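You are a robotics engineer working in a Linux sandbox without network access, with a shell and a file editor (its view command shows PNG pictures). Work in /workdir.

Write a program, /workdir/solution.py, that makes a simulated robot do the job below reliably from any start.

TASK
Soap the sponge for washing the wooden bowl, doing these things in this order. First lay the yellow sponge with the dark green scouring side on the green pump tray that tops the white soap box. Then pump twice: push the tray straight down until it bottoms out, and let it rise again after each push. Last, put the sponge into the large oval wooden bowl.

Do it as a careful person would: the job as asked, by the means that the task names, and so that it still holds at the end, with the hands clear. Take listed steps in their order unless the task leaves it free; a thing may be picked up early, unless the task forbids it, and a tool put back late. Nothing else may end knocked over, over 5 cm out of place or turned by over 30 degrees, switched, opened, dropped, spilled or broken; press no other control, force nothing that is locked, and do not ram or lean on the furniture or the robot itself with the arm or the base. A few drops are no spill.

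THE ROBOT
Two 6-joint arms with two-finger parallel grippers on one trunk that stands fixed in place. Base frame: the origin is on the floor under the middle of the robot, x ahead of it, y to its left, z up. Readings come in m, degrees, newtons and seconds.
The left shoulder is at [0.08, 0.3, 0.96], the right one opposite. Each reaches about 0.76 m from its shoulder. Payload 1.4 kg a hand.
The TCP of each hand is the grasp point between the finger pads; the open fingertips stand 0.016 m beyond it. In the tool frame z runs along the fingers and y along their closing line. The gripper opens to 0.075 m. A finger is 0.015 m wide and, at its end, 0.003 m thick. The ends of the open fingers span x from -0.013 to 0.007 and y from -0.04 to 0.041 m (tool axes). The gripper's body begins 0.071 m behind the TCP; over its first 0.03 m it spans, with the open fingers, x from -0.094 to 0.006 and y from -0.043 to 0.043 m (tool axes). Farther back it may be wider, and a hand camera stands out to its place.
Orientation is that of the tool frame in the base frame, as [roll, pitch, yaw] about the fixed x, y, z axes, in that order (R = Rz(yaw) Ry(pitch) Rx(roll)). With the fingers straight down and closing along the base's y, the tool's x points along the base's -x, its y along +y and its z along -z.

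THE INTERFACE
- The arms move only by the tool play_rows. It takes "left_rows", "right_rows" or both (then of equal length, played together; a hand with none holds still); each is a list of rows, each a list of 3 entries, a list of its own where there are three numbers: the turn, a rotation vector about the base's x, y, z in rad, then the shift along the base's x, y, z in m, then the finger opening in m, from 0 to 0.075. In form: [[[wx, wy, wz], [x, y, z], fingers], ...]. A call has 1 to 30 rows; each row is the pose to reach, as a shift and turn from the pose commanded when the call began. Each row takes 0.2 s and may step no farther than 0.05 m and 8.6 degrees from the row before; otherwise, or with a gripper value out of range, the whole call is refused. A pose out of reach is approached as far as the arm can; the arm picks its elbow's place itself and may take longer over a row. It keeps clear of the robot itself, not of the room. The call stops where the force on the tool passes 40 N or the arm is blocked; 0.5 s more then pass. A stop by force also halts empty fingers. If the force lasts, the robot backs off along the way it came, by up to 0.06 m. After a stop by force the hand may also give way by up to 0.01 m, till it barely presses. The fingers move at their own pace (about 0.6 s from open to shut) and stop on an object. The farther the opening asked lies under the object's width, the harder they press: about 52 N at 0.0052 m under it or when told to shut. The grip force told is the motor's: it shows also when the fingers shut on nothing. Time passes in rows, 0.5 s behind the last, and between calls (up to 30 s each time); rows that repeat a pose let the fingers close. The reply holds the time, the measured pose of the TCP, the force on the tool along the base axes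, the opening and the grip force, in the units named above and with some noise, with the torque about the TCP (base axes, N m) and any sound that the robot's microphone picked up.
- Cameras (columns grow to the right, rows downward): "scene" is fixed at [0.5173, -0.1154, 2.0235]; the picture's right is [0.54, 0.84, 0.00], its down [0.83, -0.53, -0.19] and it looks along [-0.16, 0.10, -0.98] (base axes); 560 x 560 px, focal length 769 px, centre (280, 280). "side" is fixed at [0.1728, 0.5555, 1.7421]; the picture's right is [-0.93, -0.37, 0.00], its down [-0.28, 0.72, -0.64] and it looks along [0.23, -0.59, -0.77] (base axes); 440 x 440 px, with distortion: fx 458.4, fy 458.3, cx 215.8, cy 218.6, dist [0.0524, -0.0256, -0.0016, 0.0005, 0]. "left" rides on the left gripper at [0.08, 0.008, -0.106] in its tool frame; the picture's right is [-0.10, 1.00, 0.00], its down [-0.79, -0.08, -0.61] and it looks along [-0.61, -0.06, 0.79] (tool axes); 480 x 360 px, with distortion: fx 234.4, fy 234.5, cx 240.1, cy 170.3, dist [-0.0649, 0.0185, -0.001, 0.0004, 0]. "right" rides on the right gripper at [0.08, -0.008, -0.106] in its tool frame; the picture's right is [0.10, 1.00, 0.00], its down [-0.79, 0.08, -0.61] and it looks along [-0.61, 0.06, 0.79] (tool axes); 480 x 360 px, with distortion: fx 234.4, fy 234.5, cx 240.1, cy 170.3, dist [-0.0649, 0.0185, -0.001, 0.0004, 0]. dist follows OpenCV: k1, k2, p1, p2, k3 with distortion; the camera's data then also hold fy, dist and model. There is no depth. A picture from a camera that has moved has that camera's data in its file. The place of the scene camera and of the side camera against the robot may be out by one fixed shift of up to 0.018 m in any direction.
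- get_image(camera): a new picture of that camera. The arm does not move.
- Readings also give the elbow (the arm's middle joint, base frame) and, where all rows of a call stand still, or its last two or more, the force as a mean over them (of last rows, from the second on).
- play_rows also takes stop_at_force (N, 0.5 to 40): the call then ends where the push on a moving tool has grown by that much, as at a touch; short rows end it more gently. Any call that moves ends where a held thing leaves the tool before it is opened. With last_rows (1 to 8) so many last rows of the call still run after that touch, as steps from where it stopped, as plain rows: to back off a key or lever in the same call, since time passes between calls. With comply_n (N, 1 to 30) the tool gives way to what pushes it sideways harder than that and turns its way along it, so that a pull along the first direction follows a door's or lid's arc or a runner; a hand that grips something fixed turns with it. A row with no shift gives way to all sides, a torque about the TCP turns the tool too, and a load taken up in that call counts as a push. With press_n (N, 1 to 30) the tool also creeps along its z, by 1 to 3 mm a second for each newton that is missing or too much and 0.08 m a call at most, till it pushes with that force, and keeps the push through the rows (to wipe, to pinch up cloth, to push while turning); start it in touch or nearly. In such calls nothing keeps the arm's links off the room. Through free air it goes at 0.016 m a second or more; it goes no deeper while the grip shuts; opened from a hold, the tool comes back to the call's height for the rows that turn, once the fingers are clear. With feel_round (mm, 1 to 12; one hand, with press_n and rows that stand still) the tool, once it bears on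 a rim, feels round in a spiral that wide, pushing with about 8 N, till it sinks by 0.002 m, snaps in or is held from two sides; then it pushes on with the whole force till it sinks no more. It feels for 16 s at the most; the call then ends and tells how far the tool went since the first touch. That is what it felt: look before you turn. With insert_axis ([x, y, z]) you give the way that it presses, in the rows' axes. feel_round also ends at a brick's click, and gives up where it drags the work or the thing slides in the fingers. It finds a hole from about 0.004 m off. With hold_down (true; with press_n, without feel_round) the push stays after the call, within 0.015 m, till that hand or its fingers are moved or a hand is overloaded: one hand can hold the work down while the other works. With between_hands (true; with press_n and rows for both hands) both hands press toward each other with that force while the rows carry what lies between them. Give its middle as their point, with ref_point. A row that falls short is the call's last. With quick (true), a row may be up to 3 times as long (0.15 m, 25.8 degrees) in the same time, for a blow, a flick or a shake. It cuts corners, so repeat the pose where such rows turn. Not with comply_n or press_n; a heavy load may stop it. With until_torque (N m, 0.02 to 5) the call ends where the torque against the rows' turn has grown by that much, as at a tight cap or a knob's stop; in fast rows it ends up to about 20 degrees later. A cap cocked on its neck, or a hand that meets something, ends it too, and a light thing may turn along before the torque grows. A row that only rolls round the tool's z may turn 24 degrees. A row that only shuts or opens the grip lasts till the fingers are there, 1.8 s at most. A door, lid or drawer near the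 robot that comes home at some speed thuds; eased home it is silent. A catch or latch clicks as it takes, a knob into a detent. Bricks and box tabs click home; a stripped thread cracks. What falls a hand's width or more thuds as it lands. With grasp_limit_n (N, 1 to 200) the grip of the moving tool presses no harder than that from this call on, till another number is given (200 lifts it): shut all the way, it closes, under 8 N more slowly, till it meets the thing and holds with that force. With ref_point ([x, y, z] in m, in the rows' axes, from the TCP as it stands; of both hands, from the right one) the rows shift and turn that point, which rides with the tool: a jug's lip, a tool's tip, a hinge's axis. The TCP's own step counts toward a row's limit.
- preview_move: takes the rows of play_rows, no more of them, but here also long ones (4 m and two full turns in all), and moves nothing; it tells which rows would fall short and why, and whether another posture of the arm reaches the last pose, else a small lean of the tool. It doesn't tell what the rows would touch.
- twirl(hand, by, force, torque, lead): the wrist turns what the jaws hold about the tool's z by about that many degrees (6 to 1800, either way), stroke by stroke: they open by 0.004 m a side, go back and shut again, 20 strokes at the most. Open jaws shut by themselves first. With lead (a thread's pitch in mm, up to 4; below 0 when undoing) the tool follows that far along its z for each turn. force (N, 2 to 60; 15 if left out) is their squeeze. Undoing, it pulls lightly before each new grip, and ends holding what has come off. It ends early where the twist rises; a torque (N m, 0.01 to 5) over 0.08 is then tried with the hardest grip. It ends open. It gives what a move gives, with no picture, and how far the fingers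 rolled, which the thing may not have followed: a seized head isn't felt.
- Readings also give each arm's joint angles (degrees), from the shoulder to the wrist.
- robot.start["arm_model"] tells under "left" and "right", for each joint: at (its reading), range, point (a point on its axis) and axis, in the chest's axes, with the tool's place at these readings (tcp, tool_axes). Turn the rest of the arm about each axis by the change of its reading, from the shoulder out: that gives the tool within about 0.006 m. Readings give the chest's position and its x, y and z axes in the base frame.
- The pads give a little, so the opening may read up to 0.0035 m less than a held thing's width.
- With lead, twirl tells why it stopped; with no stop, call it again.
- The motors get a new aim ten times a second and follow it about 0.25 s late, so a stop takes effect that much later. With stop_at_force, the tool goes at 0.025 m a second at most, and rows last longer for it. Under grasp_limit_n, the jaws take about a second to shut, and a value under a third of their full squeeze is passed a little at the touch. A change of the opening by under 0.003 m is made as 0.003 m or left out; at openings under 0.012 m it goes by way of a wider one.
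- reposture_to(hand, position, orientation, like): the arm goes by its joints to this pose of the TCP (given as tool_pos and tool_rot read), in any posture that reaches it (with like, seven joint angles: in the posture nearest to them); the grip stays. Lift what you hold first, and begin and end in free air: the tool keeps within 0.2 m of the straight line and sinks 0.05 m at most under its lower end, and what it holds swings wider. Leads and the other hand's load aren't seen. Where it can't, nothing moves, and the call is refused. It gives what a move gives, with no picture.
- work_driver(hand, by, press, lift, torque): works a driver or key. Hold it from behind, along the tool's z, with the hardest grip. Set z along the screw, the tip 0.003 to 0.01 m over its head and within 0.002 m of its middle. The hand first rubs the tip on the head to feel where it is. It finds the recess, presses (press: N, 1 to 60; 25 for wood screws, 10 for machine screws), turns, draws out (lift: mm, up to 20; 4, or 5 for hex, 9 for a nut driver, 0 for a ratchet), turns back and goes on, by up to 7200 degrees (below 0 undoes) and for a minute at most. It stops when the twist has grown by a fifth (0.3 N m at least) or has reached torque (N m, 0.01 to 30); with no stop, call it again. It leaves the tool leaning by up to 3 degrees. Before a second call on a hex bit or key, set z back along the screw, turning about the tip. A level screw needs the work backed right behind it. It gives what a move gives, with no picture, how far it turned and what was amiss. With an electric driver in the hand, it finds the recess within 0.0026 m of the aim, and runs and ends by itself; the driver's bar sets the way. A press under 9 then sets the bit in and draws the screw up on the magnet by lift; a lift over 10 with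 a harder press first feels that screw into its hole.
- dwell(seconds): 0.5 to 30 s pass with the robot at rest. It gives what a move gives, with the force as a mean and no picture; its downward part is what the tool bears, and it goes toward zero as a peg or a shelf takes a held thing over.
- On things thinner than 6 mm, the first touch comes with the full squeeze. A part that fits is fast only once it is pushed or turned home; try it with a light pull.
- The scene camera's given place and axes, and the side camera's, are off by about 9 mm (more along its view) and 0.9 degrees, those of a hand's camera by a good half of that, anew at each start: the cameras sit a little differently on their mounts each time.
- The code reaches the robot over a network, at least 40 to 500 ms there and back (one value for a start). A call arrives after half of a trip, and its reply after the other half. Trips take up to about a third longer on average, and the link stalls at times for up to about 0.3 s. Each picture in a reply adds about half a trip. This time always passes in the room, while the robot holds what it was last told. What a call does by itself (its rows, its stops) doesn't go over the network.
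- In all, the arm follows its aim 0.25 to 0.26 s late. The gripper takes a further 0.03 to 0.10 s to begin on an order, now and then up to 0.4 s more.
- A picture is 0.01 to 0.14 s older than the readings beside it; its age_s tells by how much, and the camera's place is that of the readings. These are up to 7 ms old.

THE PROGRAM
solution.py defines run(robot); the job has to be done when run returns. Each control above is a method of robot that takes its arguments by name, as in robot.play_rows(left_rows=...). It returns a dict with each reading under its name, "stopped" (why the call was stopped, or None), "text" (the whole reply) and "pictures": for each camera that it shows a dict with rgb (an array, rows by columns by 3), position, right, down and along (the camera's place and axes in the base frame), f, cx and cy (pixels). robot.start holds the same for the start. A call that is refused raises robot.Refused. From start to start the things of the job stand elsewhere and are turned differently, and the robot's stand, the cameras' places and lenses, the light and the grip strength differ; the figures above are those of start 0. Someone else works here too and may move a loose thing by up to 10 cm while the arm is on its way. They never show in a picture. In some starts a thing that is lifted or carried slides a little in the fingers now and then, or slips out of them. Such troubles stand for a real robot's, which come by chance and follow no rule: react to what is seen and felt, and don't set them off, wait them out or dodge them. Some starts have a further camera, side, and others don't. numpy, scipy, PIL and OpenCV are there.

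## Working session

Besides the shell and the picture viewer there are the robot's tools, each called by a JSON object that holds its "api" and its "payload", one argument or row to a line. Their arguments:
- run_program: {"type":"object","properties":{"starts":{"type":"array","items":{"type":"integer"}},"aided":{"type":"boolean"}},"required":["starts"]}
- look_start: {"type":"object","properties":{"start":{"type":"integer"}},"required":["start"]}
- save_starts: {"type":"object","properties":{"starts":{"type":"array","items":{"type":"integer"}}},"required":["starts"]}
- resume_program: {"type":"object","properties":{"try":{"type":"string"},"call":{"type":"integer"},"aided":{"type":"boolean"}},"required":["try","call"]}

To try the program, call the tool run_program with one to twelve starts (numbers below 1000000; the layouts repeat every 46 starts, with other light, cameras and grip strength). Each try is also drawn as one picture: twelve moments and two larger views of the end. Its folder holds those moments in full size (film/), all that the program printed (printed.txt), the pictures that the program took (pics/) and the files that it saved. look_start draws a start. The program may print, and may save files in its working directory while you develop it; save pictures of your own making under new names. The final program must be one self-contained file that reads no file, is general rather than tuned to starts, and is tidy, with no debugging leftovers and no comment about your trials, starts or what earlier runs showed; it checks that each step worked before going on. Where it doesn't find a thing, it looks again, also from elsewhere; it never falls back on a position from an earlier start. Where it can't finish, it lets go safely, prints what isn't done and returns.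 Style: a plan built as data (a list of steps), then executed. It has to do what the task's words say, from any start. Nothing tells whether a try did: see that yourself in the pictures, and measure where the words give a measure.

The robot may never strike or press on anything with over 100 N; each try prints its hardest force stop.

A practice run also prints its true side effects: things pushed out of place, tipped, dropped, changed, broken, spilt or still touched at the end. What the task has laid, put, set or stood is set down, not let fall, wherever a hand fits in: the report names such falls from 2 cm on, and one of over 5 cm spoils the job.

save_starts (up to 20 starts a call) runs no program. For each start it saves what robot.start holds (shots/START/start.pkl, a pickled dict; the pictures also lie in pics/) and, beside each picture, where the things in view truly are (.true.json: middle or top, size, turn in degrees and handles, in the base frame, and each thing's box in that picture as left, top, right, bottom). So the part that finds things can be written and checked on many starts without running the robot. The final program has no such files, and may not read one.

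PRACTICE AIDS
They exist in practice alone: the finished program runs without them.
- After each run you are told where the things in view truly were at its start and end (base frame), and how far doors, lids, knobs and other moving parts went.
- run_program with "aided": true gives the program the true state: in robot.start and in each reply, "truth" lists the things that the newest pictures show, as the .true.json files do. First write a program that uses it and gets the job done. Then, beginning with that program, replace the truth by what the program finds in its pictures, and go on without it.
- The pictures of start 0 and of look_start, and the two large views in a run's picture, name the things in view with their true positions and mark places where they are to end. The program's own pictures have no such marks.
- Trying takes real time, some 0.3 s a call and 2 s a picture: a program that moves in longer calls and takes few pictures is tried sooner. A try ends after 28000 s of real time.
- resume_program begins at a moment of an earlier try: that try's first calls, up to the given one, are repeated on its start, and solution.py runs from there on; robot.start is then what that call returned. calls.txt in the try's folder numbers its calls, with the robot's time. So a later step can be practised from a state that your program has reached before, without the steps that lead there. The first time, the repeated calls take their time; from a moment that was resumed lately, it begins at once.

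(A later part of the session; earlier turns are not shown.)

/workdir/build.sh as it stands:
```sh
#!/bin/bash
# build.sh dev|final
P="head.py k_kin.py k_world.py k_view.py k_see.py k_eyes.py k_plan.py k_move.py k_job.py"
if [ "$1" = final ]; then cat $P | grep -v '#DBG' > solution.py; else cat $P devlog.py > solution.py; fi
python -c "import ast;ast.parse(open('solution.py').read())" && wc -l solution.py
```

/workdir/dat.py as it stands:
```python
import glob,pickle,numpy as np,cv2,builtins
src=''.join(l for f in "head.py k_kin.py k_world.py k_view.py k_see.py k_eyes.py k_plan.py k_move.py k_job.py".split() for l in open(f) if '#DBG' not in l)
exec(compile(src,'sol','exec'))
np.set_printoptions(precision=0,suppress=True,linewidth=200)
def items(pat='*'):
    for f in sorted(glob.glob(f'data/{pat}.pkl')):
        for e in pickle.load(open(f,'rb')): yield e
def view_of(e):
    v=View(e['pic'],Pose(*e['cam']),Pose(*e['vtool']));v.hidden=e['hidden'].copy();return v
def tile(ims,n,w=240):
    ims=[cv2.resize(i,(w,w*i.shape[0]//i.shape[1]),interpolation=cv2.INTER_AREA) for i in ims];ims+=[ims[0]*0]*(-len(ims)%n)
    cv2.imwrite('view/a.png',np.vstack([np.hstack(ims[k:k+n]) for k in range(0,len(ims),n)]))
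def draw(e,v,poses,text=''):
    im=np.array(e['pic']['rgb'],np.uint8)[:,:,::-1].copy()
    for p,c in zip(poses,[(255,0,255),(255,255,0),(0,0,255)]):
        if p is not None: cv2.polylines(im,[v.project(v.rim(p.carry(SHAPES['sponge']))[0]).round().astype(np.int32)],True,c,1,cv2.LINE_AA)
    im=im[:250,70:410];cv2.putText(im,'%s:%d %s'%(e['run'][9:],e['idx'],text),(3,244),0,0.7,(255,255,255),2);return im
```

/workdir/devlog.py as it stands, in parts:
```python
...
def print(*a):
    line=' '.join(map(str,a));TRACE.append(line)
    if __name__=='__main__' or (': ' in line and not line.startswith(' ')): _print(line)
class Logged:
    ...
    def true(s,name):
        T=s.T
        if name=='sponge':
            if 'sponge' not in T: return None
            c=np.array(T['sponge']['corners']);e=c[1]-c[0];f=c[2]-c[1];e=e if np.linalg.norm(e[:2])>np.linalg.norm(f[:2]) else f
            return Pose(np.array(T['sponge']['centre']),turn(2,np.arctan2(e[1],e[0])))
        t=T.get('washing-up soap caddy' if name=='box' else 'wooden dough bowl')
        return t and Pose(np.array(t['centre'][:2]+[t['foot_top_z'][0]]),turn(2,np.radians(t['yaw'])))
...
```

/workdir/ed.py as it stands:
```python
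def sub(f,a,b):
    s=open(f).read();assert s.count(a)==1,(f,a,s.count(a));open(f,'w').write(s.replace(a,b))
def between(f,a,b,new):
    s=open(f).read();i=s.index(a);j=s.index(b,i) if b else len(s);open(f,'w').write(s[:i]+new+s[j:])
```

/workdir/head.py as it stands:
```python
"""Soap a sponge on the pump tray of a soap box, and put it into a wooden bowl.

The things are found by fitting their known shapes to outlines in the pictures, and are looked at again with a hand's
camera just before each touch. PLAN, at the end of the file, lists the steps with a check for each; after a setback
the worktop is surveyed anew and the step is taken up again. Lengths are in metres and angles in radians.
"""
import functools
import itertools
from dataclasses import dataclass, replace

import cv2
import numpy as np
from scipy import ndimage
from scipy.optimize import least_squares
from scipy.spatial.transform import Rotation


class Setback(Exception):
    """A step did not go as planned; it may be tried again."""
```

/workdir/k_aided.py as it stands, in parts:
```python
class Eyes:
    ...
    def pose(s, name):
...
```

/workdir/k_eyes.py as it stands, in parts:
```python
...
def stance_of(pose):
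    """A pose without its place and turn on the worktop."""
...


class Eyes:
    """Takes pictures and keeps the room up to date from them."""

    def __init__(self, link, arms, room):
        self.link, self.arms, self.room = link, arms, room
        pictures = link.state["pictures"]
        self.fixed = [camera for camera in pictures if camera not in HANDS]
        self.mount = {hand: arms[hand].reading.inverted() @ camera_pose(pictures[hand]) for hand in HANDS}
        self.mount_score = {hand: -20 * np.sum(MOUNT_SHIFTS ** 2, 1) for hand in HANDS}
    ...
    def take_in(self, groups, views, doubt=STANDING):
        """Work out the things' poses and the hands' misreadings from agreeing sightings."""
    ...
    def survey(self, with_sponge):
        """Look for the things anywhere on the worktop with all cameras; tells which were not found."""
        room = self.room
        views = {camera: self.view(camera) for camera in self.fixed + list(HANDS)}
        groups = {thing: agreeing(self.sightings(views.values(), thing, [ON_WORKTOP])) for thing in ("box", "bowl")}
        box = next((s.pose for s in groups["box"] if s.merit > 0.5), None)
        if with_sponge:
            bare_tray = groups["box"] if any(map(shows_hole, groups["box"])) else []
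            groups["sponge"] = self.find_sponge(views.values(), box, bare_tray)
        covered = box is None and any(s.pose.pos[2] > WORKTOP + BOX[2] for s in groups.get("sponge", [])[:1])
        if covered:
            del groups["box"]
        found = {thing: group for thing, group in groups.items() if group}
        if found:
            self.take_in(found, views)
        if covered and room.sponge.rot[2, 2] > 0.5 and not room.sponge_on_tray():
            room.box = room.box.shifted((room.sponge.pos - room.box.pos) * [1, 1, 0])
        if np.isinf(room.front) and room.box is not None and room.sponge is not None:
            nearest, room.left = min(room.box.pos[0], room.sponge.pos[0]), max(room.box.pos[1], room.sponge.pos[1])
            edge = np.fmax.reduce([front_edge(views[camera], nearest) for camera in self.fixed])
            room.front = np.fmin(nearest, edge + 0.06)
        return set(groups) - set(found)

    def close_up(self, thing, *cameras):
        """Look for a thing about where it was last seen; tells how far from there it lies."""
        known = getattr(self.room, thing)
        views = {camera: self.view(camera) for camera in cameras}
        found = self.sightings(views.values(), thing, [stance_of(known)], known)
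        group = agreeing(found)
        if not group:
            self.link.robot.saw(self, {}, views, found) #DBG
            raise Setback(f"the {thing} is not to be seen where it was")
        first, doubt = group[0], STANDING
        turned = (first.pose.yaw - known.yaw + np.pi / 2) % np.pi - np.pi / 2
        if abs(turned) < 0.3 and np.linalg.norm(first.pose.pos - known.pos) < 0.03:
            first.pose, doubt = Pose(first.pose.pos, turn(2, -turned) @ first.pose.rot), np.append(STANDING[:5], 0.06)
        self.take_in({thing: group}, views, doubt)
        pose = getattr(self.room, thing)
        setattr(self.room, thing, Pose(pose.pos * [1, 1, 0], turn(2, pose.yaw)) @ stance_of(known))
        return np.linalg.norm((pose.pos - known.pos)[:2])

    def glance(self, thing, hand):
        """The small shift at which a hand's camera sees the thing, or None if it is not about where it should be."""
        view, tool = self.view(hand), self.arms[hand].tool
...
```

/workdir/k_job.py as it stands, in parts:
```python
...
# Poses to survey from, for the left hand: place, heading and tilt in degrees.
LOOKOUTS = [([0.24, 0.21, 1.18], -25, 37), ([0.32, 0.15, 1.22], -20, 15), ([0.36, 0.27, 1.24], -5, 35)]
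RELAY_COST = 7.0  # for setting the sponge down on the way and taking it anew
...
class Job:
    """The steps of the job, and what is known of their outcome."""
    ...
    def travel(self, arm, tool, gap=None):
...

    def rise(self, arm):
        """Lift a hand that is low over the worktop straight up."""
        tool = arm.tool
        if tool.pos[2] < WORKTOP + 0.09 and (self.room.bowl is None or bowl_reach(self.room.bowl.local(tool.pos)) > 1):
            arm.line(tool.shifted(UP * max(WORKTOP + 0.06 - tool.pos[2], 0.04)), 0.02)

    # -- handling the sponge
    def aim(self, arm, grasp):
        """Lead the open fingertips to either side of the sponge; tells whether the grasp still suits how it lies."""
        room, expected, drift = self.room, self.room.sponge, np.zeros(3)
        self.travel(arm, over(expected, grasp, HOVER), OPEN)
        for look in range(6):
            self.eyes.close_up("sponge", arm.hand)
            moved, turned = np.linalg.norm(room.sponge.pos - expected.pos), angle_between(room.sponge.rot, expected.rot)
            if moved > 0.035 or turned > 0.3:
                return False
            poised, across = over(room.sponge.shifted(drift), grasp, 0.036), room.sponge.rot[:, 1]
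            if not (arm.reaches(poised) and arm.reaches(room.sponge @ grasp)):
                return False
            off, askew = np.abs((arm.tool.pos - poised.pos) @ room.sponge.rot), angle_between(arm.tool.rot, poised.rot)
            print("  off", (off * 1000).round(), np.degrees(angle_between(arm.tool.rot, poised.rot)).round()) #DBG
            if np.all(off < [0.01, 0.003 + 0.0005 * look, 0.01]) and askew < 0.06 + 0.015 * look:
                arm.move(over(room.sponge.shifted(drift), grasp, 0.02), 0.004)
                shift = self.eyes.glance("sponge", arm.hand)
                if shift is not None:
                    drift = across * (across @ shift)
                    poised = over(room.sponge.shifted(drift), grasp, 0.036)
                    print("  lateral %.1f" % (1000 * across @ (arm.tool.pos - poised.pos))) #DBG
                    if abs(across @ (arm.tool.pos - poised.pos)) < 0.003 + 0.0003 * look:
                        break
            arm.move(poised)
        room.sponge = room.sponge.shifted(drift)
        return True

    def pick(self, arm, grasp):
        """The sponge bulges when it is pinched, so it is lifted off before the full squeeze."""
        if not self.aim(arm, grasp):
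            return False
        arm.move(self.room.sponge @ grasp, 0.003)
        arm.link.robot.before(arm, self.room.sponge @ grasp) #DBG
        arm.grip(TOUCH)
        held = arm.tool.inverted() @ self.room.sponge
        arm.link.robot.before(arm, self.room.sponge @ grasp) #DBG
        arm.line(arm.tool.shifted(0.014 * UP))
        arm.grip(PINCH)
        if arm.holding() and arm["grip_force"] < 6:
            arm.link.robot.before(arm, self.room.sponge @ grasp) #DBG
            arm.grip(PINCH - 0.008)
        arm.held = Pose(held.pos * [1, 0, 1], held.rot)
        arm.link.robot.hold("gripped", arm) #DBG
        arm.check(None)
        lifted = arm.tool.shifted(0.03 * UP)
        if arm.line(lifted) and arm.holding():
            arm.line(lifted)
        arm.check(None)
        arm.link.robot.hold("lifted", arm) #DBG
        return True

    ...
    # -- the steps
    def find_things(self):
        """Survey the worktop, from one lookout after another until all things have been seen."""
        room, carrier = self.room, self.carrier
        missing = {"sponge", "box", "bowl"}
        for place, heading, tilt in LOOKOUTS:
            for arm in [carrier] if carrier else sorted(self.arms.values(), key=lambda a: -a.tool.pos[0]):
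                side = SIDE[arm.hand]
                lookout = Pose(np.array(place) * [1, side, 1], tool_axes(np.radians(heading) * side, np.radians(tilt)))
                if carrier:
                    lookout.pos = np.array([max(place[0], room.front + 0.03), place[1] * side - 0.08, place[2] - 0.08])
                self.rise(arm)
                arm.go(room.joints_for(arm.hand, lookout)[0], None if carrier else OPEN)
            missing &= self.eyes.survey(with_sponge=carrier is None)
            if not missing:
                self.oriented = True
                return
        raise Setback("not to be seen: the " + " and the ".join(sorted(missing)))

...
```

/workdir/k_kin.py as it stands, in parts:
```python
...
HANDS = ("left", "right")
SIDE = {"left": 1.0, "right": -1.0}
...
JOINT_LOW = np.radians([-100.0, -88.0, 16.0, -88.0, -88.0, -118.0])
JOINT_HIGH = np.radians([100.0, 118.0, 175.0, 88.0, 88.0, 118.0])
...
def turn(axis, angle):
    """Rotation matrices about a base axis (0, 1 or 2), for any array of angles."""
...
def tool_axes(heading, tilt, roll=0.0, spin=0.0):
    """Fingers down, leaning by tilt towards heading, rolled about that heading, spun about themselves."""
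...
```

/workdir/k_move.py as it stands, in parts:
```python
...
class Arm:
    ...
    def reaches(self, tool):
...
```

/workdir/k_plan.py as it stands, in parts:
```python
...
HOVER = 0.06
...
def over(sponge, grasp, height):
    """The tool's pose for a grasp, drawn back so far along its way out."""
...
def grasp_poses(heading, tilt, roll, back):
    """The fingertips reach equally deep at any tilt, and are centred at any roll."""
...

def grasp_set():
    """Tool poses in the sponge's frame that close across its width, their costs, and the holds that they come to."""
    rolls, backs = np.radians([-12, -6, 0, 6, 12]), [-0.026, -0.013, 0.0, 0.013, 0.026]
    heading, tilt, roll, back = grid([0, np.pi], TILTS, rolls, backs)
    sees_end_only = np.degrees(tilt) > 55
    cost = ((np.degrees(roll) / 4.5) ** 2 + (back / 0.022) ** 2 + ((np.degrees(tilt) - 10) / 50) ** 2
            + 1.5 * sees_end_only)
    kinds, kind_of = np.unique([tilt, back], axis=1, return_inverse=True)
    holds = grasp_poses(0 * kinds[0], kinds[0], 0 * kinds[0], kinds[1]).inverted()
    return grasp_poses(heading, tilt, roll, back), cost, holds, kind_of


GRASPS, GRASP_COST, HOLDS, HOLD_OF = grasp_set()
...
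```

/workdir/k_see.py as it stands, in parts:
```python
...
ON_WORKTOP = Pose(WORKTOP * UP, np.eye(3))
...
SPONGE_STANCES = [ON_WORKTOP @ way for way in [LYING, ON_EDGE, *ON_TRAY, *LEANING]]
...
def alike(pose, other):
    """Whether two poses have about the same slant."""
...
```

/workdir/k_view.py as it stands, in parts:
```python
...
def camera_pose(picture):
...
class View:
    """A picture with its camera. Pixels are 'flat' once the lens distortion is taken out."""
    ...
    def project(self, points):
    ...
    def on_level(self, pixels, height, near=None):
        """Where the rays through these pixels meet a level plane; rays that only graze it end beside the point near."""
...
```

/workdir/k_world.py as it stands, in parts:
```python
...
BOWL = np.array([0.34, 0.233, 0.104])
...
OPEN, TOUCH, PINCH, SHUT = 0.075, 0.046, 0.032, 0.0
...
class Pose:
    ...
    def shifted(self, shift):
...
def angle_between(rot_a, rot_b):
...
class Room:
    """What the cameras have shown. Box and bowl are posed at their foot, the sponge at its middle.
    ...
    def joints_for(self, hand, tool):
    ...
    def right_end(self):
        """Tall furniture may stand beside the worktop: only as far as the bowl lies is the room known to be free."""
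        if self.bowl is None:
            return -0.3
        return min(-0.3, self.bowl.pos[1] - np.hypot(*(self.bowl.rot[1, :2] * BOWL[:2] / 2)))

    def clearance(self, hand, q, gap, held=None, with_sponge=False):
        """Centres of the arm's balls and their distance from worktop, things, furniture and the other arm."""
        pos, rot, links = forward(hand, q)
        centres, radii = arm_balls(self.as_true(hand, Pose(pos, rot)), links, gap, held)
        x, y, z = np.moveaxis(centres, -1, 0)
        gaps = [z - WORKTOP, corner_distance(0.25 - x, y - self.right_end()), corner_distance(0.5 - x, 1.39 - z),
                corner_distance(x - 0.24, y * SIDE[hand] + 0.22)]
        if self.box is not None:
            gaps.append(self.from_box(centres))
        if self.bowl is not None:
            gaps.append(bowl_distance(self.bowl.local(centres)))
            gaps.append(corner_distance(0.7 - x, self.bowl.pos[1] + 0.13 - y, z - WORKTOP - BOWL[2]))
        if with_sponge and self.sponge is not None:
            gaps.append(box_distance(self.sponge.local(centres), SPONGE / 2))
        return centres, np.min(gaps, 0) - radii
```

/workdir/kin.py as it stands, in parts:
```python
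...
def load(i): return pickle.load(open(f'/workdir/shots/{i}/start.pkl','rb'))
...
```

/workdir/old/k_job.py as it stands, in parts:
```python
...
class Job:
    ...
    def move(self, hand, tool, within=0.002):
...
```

View /workdir/view/a.png

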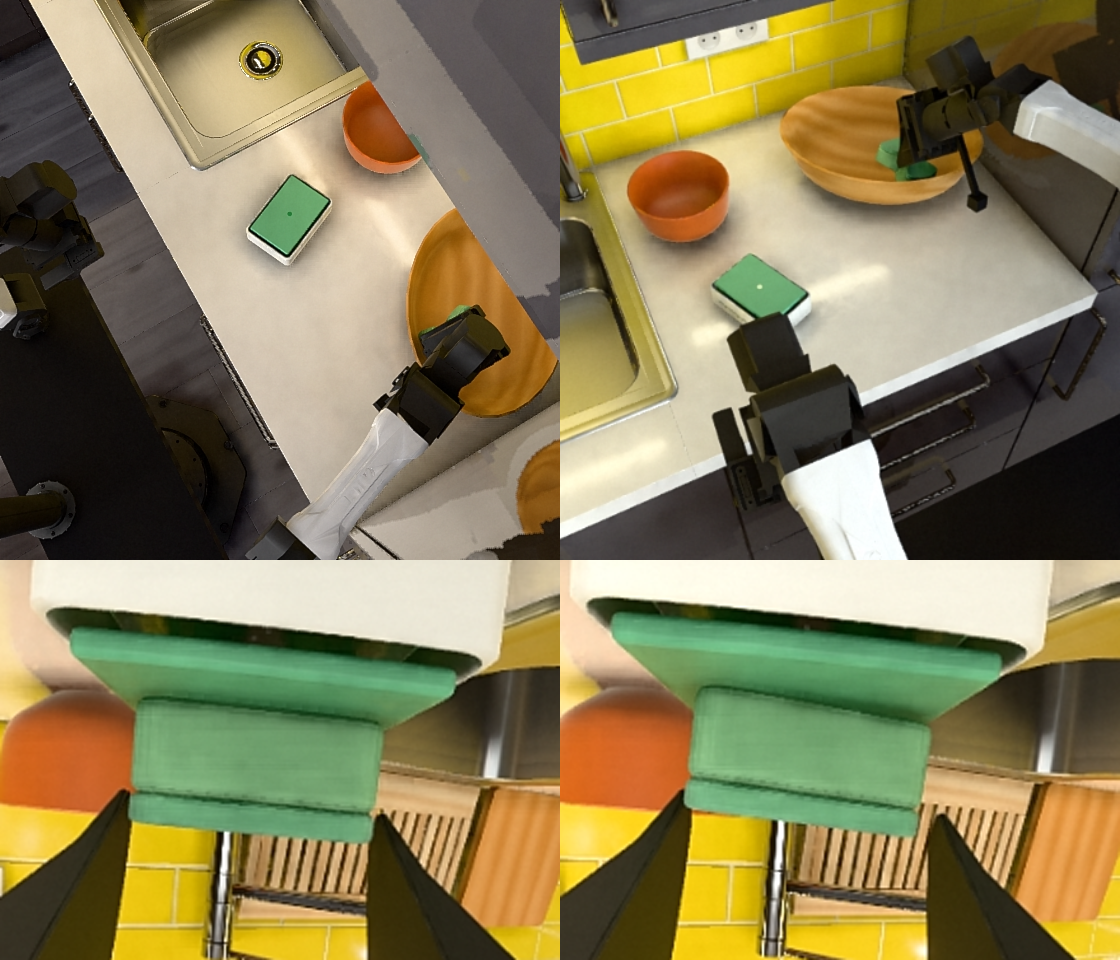

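```bash
cd /workdir && ls shots | head -60 | tr '\n' ' '; cat > t.py <<'EOF'
import pickle,numpy as np,glob,json
rows={}
for d in sorted(glob.glob('shots/*')):
    n=int(d.split('/')[1]);T={}
    for f in glob.glob(d+'/pics/*.true.json'):
        j=json.load(open(f));j=j if isinstance(j,list) else j.get('things',j)
        for t in j: T[t['name']]=t
    b=T['wooden dough bowl'];y=np.radians(b['yaw']);end=b['centre'][1]-np.hypot(0.17*np.sin(y),0.1165*np.cos(y))
    f=T.get('fridge door');s=T['sponge']['centre']
    tall=[(k,t['centre']) for k,t in T.items() if 'centre' in t and t['centre'][2]>1.0 and t['centre'][0]<0.6]
    rows[n%46]=(round(end,3),s[:2],f and (round(2*f['centre'][1]-f['pivot'][1],3),f['centre'][0],f['handles']),[k for k,_ in tall if k!='fridge door'])
for k in sorted(rows): print(k,*rows[k])
EOF
python t.py
```

```text
0 1 10 11 12 13 14 15 16 17 18 19 2 20 21 22 23 24 25 26 27 28 29 3 30 31 32 33 34 35 36 37 38 39 4 40 41 42 43 44 45 46 47 48 49 5 50 51 52 53 54 55 56 57 58 59 6 7 8 9 0 -0.295 [0.41, -0.054] None []
1 -0.297 [0.461, -0.047] None []
2 -0.318 [0.618, 0.129] None []
3 -0.355 [0.574, -0.012] None []
4 -0.327 [0.437, -0.071] None []
5 -0.353 [0.419, 0.062] None []
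6 -0.3 [0.437, -0.034] None []
7 -0.312 [0.414, -0.064] None []
8 -0.31 [0.421, -0.05] None []
9 -0.341 [0.417, 0.016] None []
10 -0.406 [0.517, -0.069] None []
11 -0.285 [0.449, 0.004] None []
12 -0.402 [0.573, -0.012] None []
13 -0.344 [0.579, 0.028] None []
14 -0.282 [0.467, -0.037] None []
15 -0.385 [0.423, -0.058] None []
16 -0.356 [0.507, -0.066] None []
17 -0.423 [0.436, -0.111] None []
18 -0.242 [0.467, 0.049] None []
19 -0.389 [0.419, -0.018] None []
20 -0.305 [0.401, 0.126] None []
21 -0.487 [0.368, -0.187] None []
22 -0.452 [0.398, -0.096] None []
23 -0.368 [0.52, -0.069] None []
24 -0.346 [0.515, 0.02] None []
25 -0.375 [0.416, 0.094] None []
26 -0.384 [0.522, -0.055] None []
27 -0.346 [0.504, -0.065] None []
28 -0.406 [0.534, -0.044] None []
29 -0.31 [0.468, 0.0] None []
30 -0.379 [0.434, -0.06] None []
31 -0.293 [0.462, 0.058] None []
32 -0.327 [0.464, 0.012] None []
33 -0.345 [0.397, 0.102] None []
34 -0.324 [0.37, -0.115] None []
35 -0.379 [0.435, -0.066] None []
36 -0.202 [0.536, 0.146] None []
37 -0.232 [0.363, 0.15] (-0.265, 0.369, [[0.316, -0.306, 1.04]]) []
38 -0.274 [0.492, 0.057] None []
39 -0.367 [0.449, -0.02] None []
40 -0.339 [0.396, 0.12] None []
41 -0.266 [0.489, -0.026] None []
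42 -0.305 [0.398, -0.109] None []
43 -0.396 [0.451, -0.048] None []
44 -0.442 [0.4, -0.074] None []
45 -0.453 [0.44, 0.007] None []
```

```bash
cd /workdir && cat > picks.py <<'EOF'
import glob,re,sys,numpy as np,collections
R=[]
for d in sorted(sum([glob.glob(f'runs/{p}') for p in sys.argv[1:]],[])):
    try: tr=open(d+'/trace.txt').read().split('\n')
    except Exception: continue
    for k,l in enumerate(tr):
        if l.startswith('fetch'):
            w=l.split();relay=float(w[7])<float(w[2]);seg=[]
            for x in tr[k+1:]:
                if x.startswith(('fetch','==','seat')) or ': ' in x[:40] and not x.startswith(' '): break
                seg.append(x)
                if ' lifted ' in x: break
            looks=sum(' saw ' in x for x in seg);gl=[float(x.split()[3]) for x in seg if ' glance ' in x]
            g=[x for x in seg if ' lifted ' in x]
            R.append((d[5:],'relay' if relay else w[3],w[4],looks,gl,' S' in ''.join(seg),g[0].split('lifted')[1][:52] if g else 'NO'))
by=collections.defaultdict(list)
for r in R: by[r[1]].append(r)
for t in sorted(by): print(t,len(by[t]),'looks',np.bincount([r[3] for r in by[t]]),'failed',sum(r[6]=='NO' for r in by[t]))
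for r in R:
    if r[1] in('60.0','61.0') or r[3]>3 or r[6]=='NO': print(*r)
EOF
python picks.py '02[3-8]_*' '034_*'
```

```text
10.0 1 looks [0 0 1] failed 0
20.0 6 looks [0 0 5 1] failed 0
21.0 1 looks [0 1] failed 1
30.0 14 looks [ 0  0 14] failed 0
40.0 37 looks [ 0  0 35  0  0  0  2] failed 1
41.0 1 looks [0 0 1] failed 0
50.0 9 looks [0 1 7 1] failed 1
51.0 1 looks [0 1] failed 1
60.0 7 looks [0 1 5 0 0 0 1] failed 2
61.0 14 looks [7 2 5] failed 14
relay 25 looks [ 0  2 18  5] failed 4
027_start64 relay -0.0 3 [] True NO
027_start69 60.0 -0.026 2 [0.71] True  r g8.3 34mm true-believed [-3  7 -4] top 19 at [0.6
027_start71 60.0 -0.0 2 [0.91] True  r g13.7 31mm true-believed [ 1  1 -1] top 18 at [0.
028_start77 relay 0.026 2 [] True NO
028_start79 60.0 0.013 2 [0.85] True  r g13.8 30mm true-believed [ 7 -7 -3] top 19 at [0.
028_start80 40.0 -0.0 6 [0.0, 0.0, 0.0, 0.0, 0.58] False  r g7.4 33mm true-believed [ 2  8 -3] top 19 at [ 0.
028_start81 40.0 -0.013 2 [0.91] False NO
028_start81 61.0 0.026 2 [] False NO
028_start81 61.0 0.026 2 [] False NO
028_start81 61.0 0.026 2 [] False NO
028_start83 50.0 -0.0 1 [] False NO
028_start83 relay 0.026 1 [] False NO
028_start83 51.0 0.026 1 [] False NO
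028_start83 61.0 0.026 1 [] False NO
028_start83 60.0 0.0 1 [] False NO
028_start83 relay 0.013 1 [] False NO
028_start83 21.0 -0.026 1 [] False NO
028_start83 61.0 0.026 1 [] False NO
034_start80 40.0 -0.0 6 [0.0, 0.0, 0.0, 0.0, 0.58] False  r g9.1 32mm true-believed [ 2  6 -5] top 20 at [ 0.
034_start81 60.0 -0.026 2 [] True NO
034_start81 61.0 0.026 0 [] False NO
034_start81 61.0 0.026 0 [] False NO
034_start81 61.0 0.026 0 [] False NO
034_start81 61.0 0.026 0 [] False NO
034_start81 61.0 0.026 0 [] False NO
034_start81 61.0 0.026 0 [] False NO
034_start81 61.0 0.026 0 [] False NO
034_start92 60.0 -0.013 2 [0.71] True  r g10.4 30mm true-believed [ 5 -5 -7] top 20 at [0.
034_start94 61.0 0.026 2 [] False NO
034_start95 61.0 0.026 2 [] False NO
034_start95 60.0 -0.013 6 [0.0, 0.0, 0.0, 0.0, 0.0] True  r g4.3 23mm true-believed [ 22  -1 -14] top 26 at [
```

```bash
cd /workdir && export OMP_NUM_THREADS=1 && mkdir -p old/v20 && cp head.py k_*.py old/v20/ && cat > t.py <<'EOF'
from ed import *
between('k_world.py','''        if self.bowl is None:
            return -0.3''','''    def clearance(''','''        if self.bowl is None:
            return -0.26
        return min(-0.26, self.bowl.pos[1] - np.hypot(*(self.bowl.rot[1, :2] * BOWL[:2] / 2)))

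''')
sub('k_eyes.py','''class Eyes:''','''def at_rest(pose, stances):
    """A pose with the height and slant of the stance that it comes nearest to."""
    way = min(stances, key=lambda way: (not alike(stance_of(pose), way), abs(way.pos[2] - pose.pos[2])))
    return Pose(pose.pos * [1, 1, 0], turn(2, pose.yaw)) @ way


class Eyes:''')
sub('k_eyes.py','''            self.take_in(found, views)
''','''            self.take_in(found, views)
        for thing in found:
            setattr(room, thing, at_rest(getattr(room, thing), SPONGE_STANCES if thing == "sponge" else [ON_WORKTOP]))
''')
sub('k_eyes.py','''        setattr(self.room, thing, Pose(pose.pos * [1, 1, 0], turn(2, pose.yaw)) @ stance_of(known))''','''        setattr(self.room, thing, at_rest(pose, [stance_of(known)]))''')
between('k_job.py','''    def find_things(self):''','''            missing &=''','''    def find_things(self):
        """Survey the worktop, from one lookout after another until all things have been seen."""
        carrier, missing = self.carrier, {"sponge", "box", "bowl"}
        for lookout in LOOKOUTS:
            for arm in [carrier] if carrier else sorted(self.arms.values(), key=lambda a: -a.tool.pos[0]):
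                self.rise(arm)
                self.look_out(arm, *lookout)
''')
sub('k_job.py','''    def rise(self, arm):''','''    def look_out(self, arm, place, heading, tilt):
        """Go to a pose for surveying. A held sponge stays low over the worktop, and the hand off the furniture."""
        room, side = self.room, SIDE[arm.hand]
        place = np.array(place) * [1, side, 1]
        if arm.held is not None:
            place = np.array([max(place[0], room.front + 0.03), place[1] - 0.08, place[2] - 0.08])
        if place[0] > 0.25:
            place[1] = max(place[1], room.right_end() + 0.14)
        tool = Pose(place, tool_axes(np.radians(heading) * side, np.radians(tilt)))
        arm.go(room.joints_for(arm.hand, tool)[0], OPEN if arm.held is None else None)

    def rise(self, arm):''')
between('k_job.py','''    def aim(self, arm, grasp):''','''    def pick(''','''    def aim(self, arm, grasp):
        """Lead the open fingertips to either side of the sponge; tells whether the grasp still suits how it lies."""
        room, expected, drift, doubted = self.room, self.room.sponge, np.zeros(3), False
        height = HOVER if sees_end_only(grasp) else 0.036
        self.travel(arm, over(expected, grasp, HOVER), OPEN)
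        for look in range(6):
            confirmed = self.eyes.close_up("sponge", arm.hand) < 0.008 and doubted
            moved, turned = np.linalg.norm(room.sponge.pos - expected.pos), angle_between(room.sponge.rot, expected.rot)
            if moved > 0.035 or turned > 0.3:
                return False
            poised, across = over(room.sponge.shifted(drift), grasp, height), room.sponge.rot[:, 1]
            if not (arm.reaches(poised) and arm.reaches(room.sponge @ grasp)):
                return False
            off, askew = np.abs((arm.tool.pos - poised.pos) @ room.sponge.rot), angle_between(arm.tool.rot, poised.rot)
            print("  off", (off * 1000).round(), np.degrees(angle_between(arm.tool.rot, poised.rot)).round()) #DBG
            if np.all(off < [0.01, 0.003 + 0.0005 * look, 0.01]) and askew < 0.06 + 0.015 * look:
                for stage in np.arange(height - 0.016, 0.015, -0.012):
                    arm.move(over(room.sponge.shifted(drift), grasp, stage), 0.004)
                shift = self.eyes.glance("sponge", arm.hand)
                doubted = shift is None
                if confirmed or not doubted:
                    drift = drift if doubted else across * (across @ shift)
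                    poised = over(room.sponge.shifted(drift), grasp, height)
                    print("  lateral %.1f" % (1000 * across @ (arm.tool.pos - poised.pos))) #DBG
                    if abs(across @ (arm.tool.pos - poised.pos)) < 0.003 + 0.0003 * look:
                        break
            arm.move(poised)
        room.sponge = room.sponge.shifted(drift)
        return True

''')
sub('k_plan.py','''def grasp_set():''','''def sees_end_only(grasp):
    """Whether the hand's camera hangs so low in a grasp that it is level with the sponge."""
    return grasp.rot[..., 2, 0] < -0.8


def grasp_set():''')
sub('k_plan.py','''    sees_end_only = np.degrees(tilt) > 55
    cost = ((np.degrees(roll) / 4.5) ** 2 + (back / 0.022) ** 2 + ((np.degrees(tilt) - 10) / 50) ** 2
            + 1.5 * sees_end_only)
''','''    grasps = grasp_poses(heading, tilt, roll, back)
    cost = ((np.degrees(roll) / 4.5) ** 2 + (back / 0.022) ** 2 + ((np.degrees(tilt) - 10) / 50) ** 2
            + 3.5 * sees_end_only(grasps))
''')
sub('k_plan.py','return grasp_poses(heading, tilt, roll, back), cost, holds, kind_of','return grasps, cost, holds, kind_of')
EOF
python t.py && ./build.sh dev && cat k_kin.py && cat > t.py <<'EOF'
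from dat import *
np.set_printoptions(precision=3)
print(np.unique(np.column_stack([np.degrees(np.arccos(-GRASPS.rot[:,2,2])).round(),GRASPS.rot[:,2,0].round(2),sees_end_only(GRASPS)]),axis=0)[-12:])
print(np.arange(0.036-0.016,0.015,-0.012),np.arange(HOVER-0.016,0.015,-0.012))
class A:
    def go(s,q,gap):
        fr=room.clearance(s.hand,q,OPEN if s.held is None else PINCH,s.held)[1].min()
        print(s.hand,s.held is not None,room.front,np.degrees(q).round(),round(fr,3),bool((q>JOINT_LOW).all() and (q<JOINT_HIGH).all()))
j=Job.__new__(Job);room=j.room=Room()
for hand in HANDS:
    for held,front in((None,0.35),(HOLDS[40],0.33),(HOLDS[40],0.45)):
        a=A();a.hand=hand;a.held=held;room.front=front
        for lo in LOOKOUTS: j.look_out(a,*lo)
EOF
python t.py
```

```text
1800 solution.py


# ---------------------------------------------------------------- the arms
HANDS = ("left", "right")
SIDE = {"left": 1.0, "right": -1.0}
UP = np.array([0.0, 0.0, 1.0])
UPPER_ARM, FOREARM, WRIST_LINK = 0.264, 0.2522, 0.074
FOREARM_BEND = np.radians(13.76)
WRIST_IN_TOOL = np.array([-0.044, 0.0, -0.1663])
JOINT_LOW = np.radians([-100.0, -88.0, 16.0, -88.0, -88.0, -118.0])
JOINT_HIGH = np.radians([100.0, 118.0, 175.0, 88.0, 88.0, 118.0])
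LEAST_ELBOW = np.radians(27)  # straighter than this, the arm moves erratically and misreads forces


def arm_base(hand):
    return np.array([0.06, 0.3 * SIDE[hand], 0.96])


def turn(axis, angle):
    """Rotation matrices about a base axis (0, 1 or 2), for any array of angles."""
    angle = np.asarray(angle, float)
    i, j = (axis + 1) % 3, (axis + 2) % 3
    m = np.zeros(angle.shape + (3, 3))
    m[..., axis, axis] = 1.0
    m[..., i, i] = m[..., j, j] = np.cos(angle)
    m[..., j, i] = np.sin(angle)
    m[..., i, j] = -np.sin(angle)
    return m


def apply(rot, vec):
    return np.einsum("...ij,...j->...i", rot, vec)


def tool_axes(heading, tilt, roll=0.0, spin=0.0):
    """Fingers down, leaning by tilt towards heading, rolled about that heading, spun about themselves."""
    return turn(2, heading) @ turn(0, roll) @ turn(1, np.pi - np.asarray(tilt)) @ turn(2, spin)


def forward(hand, q):
    """TCP, tool axes and the points shoulder, elbow, joint 4, wrist, joint 5 motor for joint angles q."""
    q = np.asarray(q, float)
    swing = turn(2, q[..., 0])
    shoulder = arm_base(hand) + 0.02 * swing[..., 0]
    elbow = shoulder + UPPER_ARM * (swing @ turn(1, q[..., 1]))[..., 2]
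    joint4 = elbow + FOREARM * (swing @ turn(1, q[..., 1] + q[..., 2] - FOREARM_BEND))[..., 2]
    link = swing @ turn(1, q[..., 1] + q[..., 2] + q[..., 3])
    wrist = joint4 + WRIST_LINK * link[..., 2]
    rot = link @ turn(0, q[..., 4]) @ turn(2, q[..., 5])
    points = np.stack([shoulder, elbow, joint4, wrist, wrist - 0.06 * link[..., 0]], -2)
    return wrist - apply(rot, WRIST_IN_TOOL), rot, points


def inverse(hand, pos, rot):
    """Joint angles for tool poses, and their least distance from a joint's end (negative: out of reach)."""
    wrist = pos + apply(rot, WRIST_IN_TOOL) - arm_base(hand)
    swing = np.arctan2(wrist[..., 1], wrist[..., 0])
    local = turn(2, -swing) @ rot
    pitch = np.arctan2(local[..., 0, 2], local[..., 2, 2]) % (2 * np.pi)
    side = -np.arcsin(np.clip(local[..., 1, 2], -1, 1))
    spin = np.arctan2(local[..., 1, 0], local[..., 1, 1])
    out = np.hypot(wrist[..., 0], wrist[..., 1]) - 0.02 - WRIST_LINK * np.sin(pitch)
    high = wrist[..., 2] - WRIST_LINK * np.cos(pitch)
    cosine = (out ** 2 + high ** 2 - UPPER_ARM ** 2 - FOREARM ** 2) / (2 * UPPER_ARM * FOREARM)
    bend = np.arccos(np.clip(cosine, -1, 1))
    lift = np.arctan2(out, high) - np.arctan2(FOREARM * np.sin(bend), UPPER_ARM + FOREARM * np.cos(bend))
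    elbow = bend + FOREARM_BEND
    q = np.stack([swing, lift, elbow, pitch - lift - elbow, side, spin], -1)
    slack = np.minimum(q - JOINT_LOW, JOINT_HIGH - q).min(-1)
    return q, slack - np.maximum(cosine - 1, 0)
[[50.   -0.77  0.  ]
 [50.   -0.76  0.  ]
 [50.    0.76  0.  ]
 [50.    0.77  0.  ]
 [51.   -0.75  0.  ]
 [51.    0.75  0.  ]
 [60.   -0.87  1.  ]
 [60.   -0.86  1.  ]
 [60.    0.86  0.  ]
 [60.    0.87  0.  ]
 [61.   -0.85  1.  ]
 [61.    0.85  0.  ]]
[0.02] [0.044 0.032 0.02 ]
left False 0.35 [-27. -19.  71.  91.  -1.  -2.] 0.135 False
left False 0.35 [-30.  27.  14. 125.  -3. -10.] 0.111 False
left False 0.35 [ -6.  19.  14. 112.  -1.  -1.] 0.114 False
left True 0.33 [-31.  -3.  82.  64.  -3.  -4.] 0.134 True
left True 0.33 [-38.  38.  14. 114.  -4. -17.] 0.092 False
left True 0.33 [-24.   3.  58.  85. -10. -15.] 0.11 True
left True 0.45 [-22.  24.  50.  69.   2.   3.] 0.046 True
left True 0.45 [-29.  45.  14. 106.  -2.  -8.] 0.071 False
left True 0.45 [-16.  36.  14.  96.  -6.  -9.] 0.012 False
right False 0.35 [ 27. -19.  71.  91.   1.   2.] -0.014 False
right False 0.35 [ 35.  28.  14. 123.   4.  14.] 0.032 False
right False 0.35 [ 36.  25.  14. 110.  17.  26.] 0.04 False
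right True 0.33 [32. -2. 81. 64.  4.  6.] 0.03 True
right True 0.33 [ 31.  36.  14. 116.   3.  11.] 0.014 False
right True 0.33 [36. 13. 46. 90. 17. 26.] 0.043 False
right True 0.45 [23. 25. 48. 70. -1. -2.] -0.001 True
right True 0.45 [ 23.  44.  14. 107.   1.   3.] -0.01 False
right True 0.45 [26. 38. 14. 95. 12. 17.] -0.003 False
```

```bash
cd /workdir && export OMP_NUM_THREADS=1 && cat > t.py <<'EOF'
from ed import *
sub('k_job.py','LOOKOUTS = [([0.24, 0.21, 1.18], -25, 37), ([0.32, 0.15, 1.22], -20, 15), ([0.36, 0.27, 1.24], -5, 35)]','LOOKOUTS = [([0.225, 0.195, 1.16], -25, 39), ([0.33, 0.11, 1.12], -28, 28), ([0.43, 0.21, 1.16], -8, 44)]')
sub('k_job.py','place[1] - 0.08, place[2] - 0.08])','place[1] - 0.06, 1.09])')
sub('k_job.py','''        arm.go(room.joints_for(arm.hand, tool)[0], OPEN if arm.held is None else None)
''','''        if np.isfinite(strain(room, arm.hand, tool[None], OPEN, arm.held)[0]):
            arm.go(room.joints_for(arm.hand, tool)[0], OPEN if arm.held is None else None)
''')
EOF
python t.py && ./build.sh dev && cat > t.py <<'EOF'
from dat import *
np.set_printoptions(precision=3)
st=strain
def strain(room,hand,tool,gap,held=None):
    q=room.joints_for(hand,tool[0])[0];c=st(room,hand,tool,gap,held)
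    print(hand,held is not None,room.front,tool.pos[0],np.degrees(q).round(),round(room.clearance(hand,q,gap,held)[1].min(),3),c);return c
class A:
    def go(s,q,gap): pass
j=Job.__new__(Job);room=j.room=Room()
for hand in HANDS:
    for held,front in((None,0.35),(HOLDS[40],0.33),(HOLDS[40],0.45)):
        a=A();a.hand=hand;a.held=held;room.front=front
        for lo in LOOKOUTS: j.look_out(a,*lo)
EOF
python t.py
```

```text
1801 solution.py
```

```bash
cd /workdir && export OMP_NUM_THREADS=1 && sed -i 's/^class A:/import dat;dat.strain=strain\nclass A:/' t.py && python t.py
```

```text
left False 0.35 [0.225 0.195 1.16 ] [-37. -25.  81.  85.  -7.  -9.] 0.13 [inf]
left False 0.35 [0.33 0.11 1.12] [-36.   6.  64.  82.  -4.  -7.] 0.129 [0.276]
left False 0.35 [0.43 0.21 1.16] [-15.   5.  62.  69.  -5.  -5.] 0.07 [0.]
left True 0.33 [0.36  0.135 1.09 ] [-30.  -6.  89.  59.  -3.  -4.] 0.14 [0.]
left True 0.33 [0.36 0.05 1.09] [-41.  17.  58.  77.  -6. -12.] 0.12 [0.014]
left True 0.33 [0.43 0.15 1.09] [-26.   2.  83.  52. -12. -13.] 0.106 [0.]
left True 0.45 [0.48  0.135 1.09 ] [-21.  19.  61.  62.   3.   3.] 0.059 [0.]
left True 0.45 [0.48 0.05 1.09] [-31.  47.  14.  92.  -1.  -3.] 0.071 [inf]
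left True 0.45 [0.48 0.15 1.09] [-22.  12.  71.  53. -10. -10.] 0.072 [0.]
right False 0.35 [ 0.225 -0.195  1.16 ] [ 37. -25.  81.  85.   7.   9.] 0.006 [inf]
right False 0.35 [ 0.33 -0.11  1.12] [36.  6. 64. 82.  4.  7.] 0.04 [0.276]
right False 0.35 [ 0.43 -0.12  1.16] [30. 15. 49. 74. 15. 17.] 0.029 [0.002]
right True 0.33 [ 0.36 -0.12  1.09] [32. -5. 87. 59.  5.  6.] 0.033 [0.]
right True 0.33 [ 0.36 -0.12  1.09] [31.  6. 71. 74.  2.  3.] 0.027 [0.]
right True 0.33 [ 0.43 -0.12  1.09] [30.  5. 79. 54. 15. 17.] 0.025 [0.]
right True 0.45 [ 0.48 -0.12  1.09] [23. 20. 58. 62. -1. -2.] -0.003 [inf]
right True 0.45 [ 0.48 -0.12  1.09] [23. 44. 14. 94. -2. -5.] -0.011 [inf]
right True 0.45 [ 0.48 -0.12  1.09] [27. 16. 67. 55. 13. 14.] 0.013 [0.05]
```

```bash
cd /workdir && export OMP_NUM_THREADS=1 && cat > t.py <<'EOF'
from dat import *
import json
np.set_printoptions(precision=3)
L=pickle.load(open('runs/034_start83/log.pkl','rb'))
p=L[157][2]['pictures']['scene'];v=View(p,camera_pose(p))
print(v.on_level(np.array([[420,478],[520,420],[555,400],[352,520]]),0.91))
p=L[158][2]['pictures']['side'];v=View(p,camera_pose(p))
print(v.on_level(np.array([[1096-560,298],[1010-560,200]])*440/560,0.91))
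ims=[]
for n in (37,36,18,41,38,31,14,11):
    s=pickle.load(open(f'shots/{n}/start.pkl','rb'));p=s['pictures']['scene'];v=View(p,camera_pose(p));im=np.array(p['rgb'],np.uint8)[:,:,::-1].copy()
    for y,c in((-0.25,(0,0,255)),(-0.3,(255,0,0)),(-0.35,(0,200,0))):
        cv2.polylines(im,[v.project(np.array([[0.3,y,0.91],[0.9,y,0.91]])).round().astype(np.int32)],False,c,1)
    cv2.putText(im,str(n),(5,30),0,1,(255,0,255),2);ims.append(im)
tile(ims,4,330)
EOF
python t.py
```

```text
[[ 0.486 -0.25   0.91 ]
 [ 0.669 -0.255  0.91 ]
 [ 0.735 -0.257  0.91 ]
 [ 0.364 -0.25   0.91 ]]
[[ 0.314 -0.256  0.91 ]
 [ 0.548 -0.259  0.91 ]]
```

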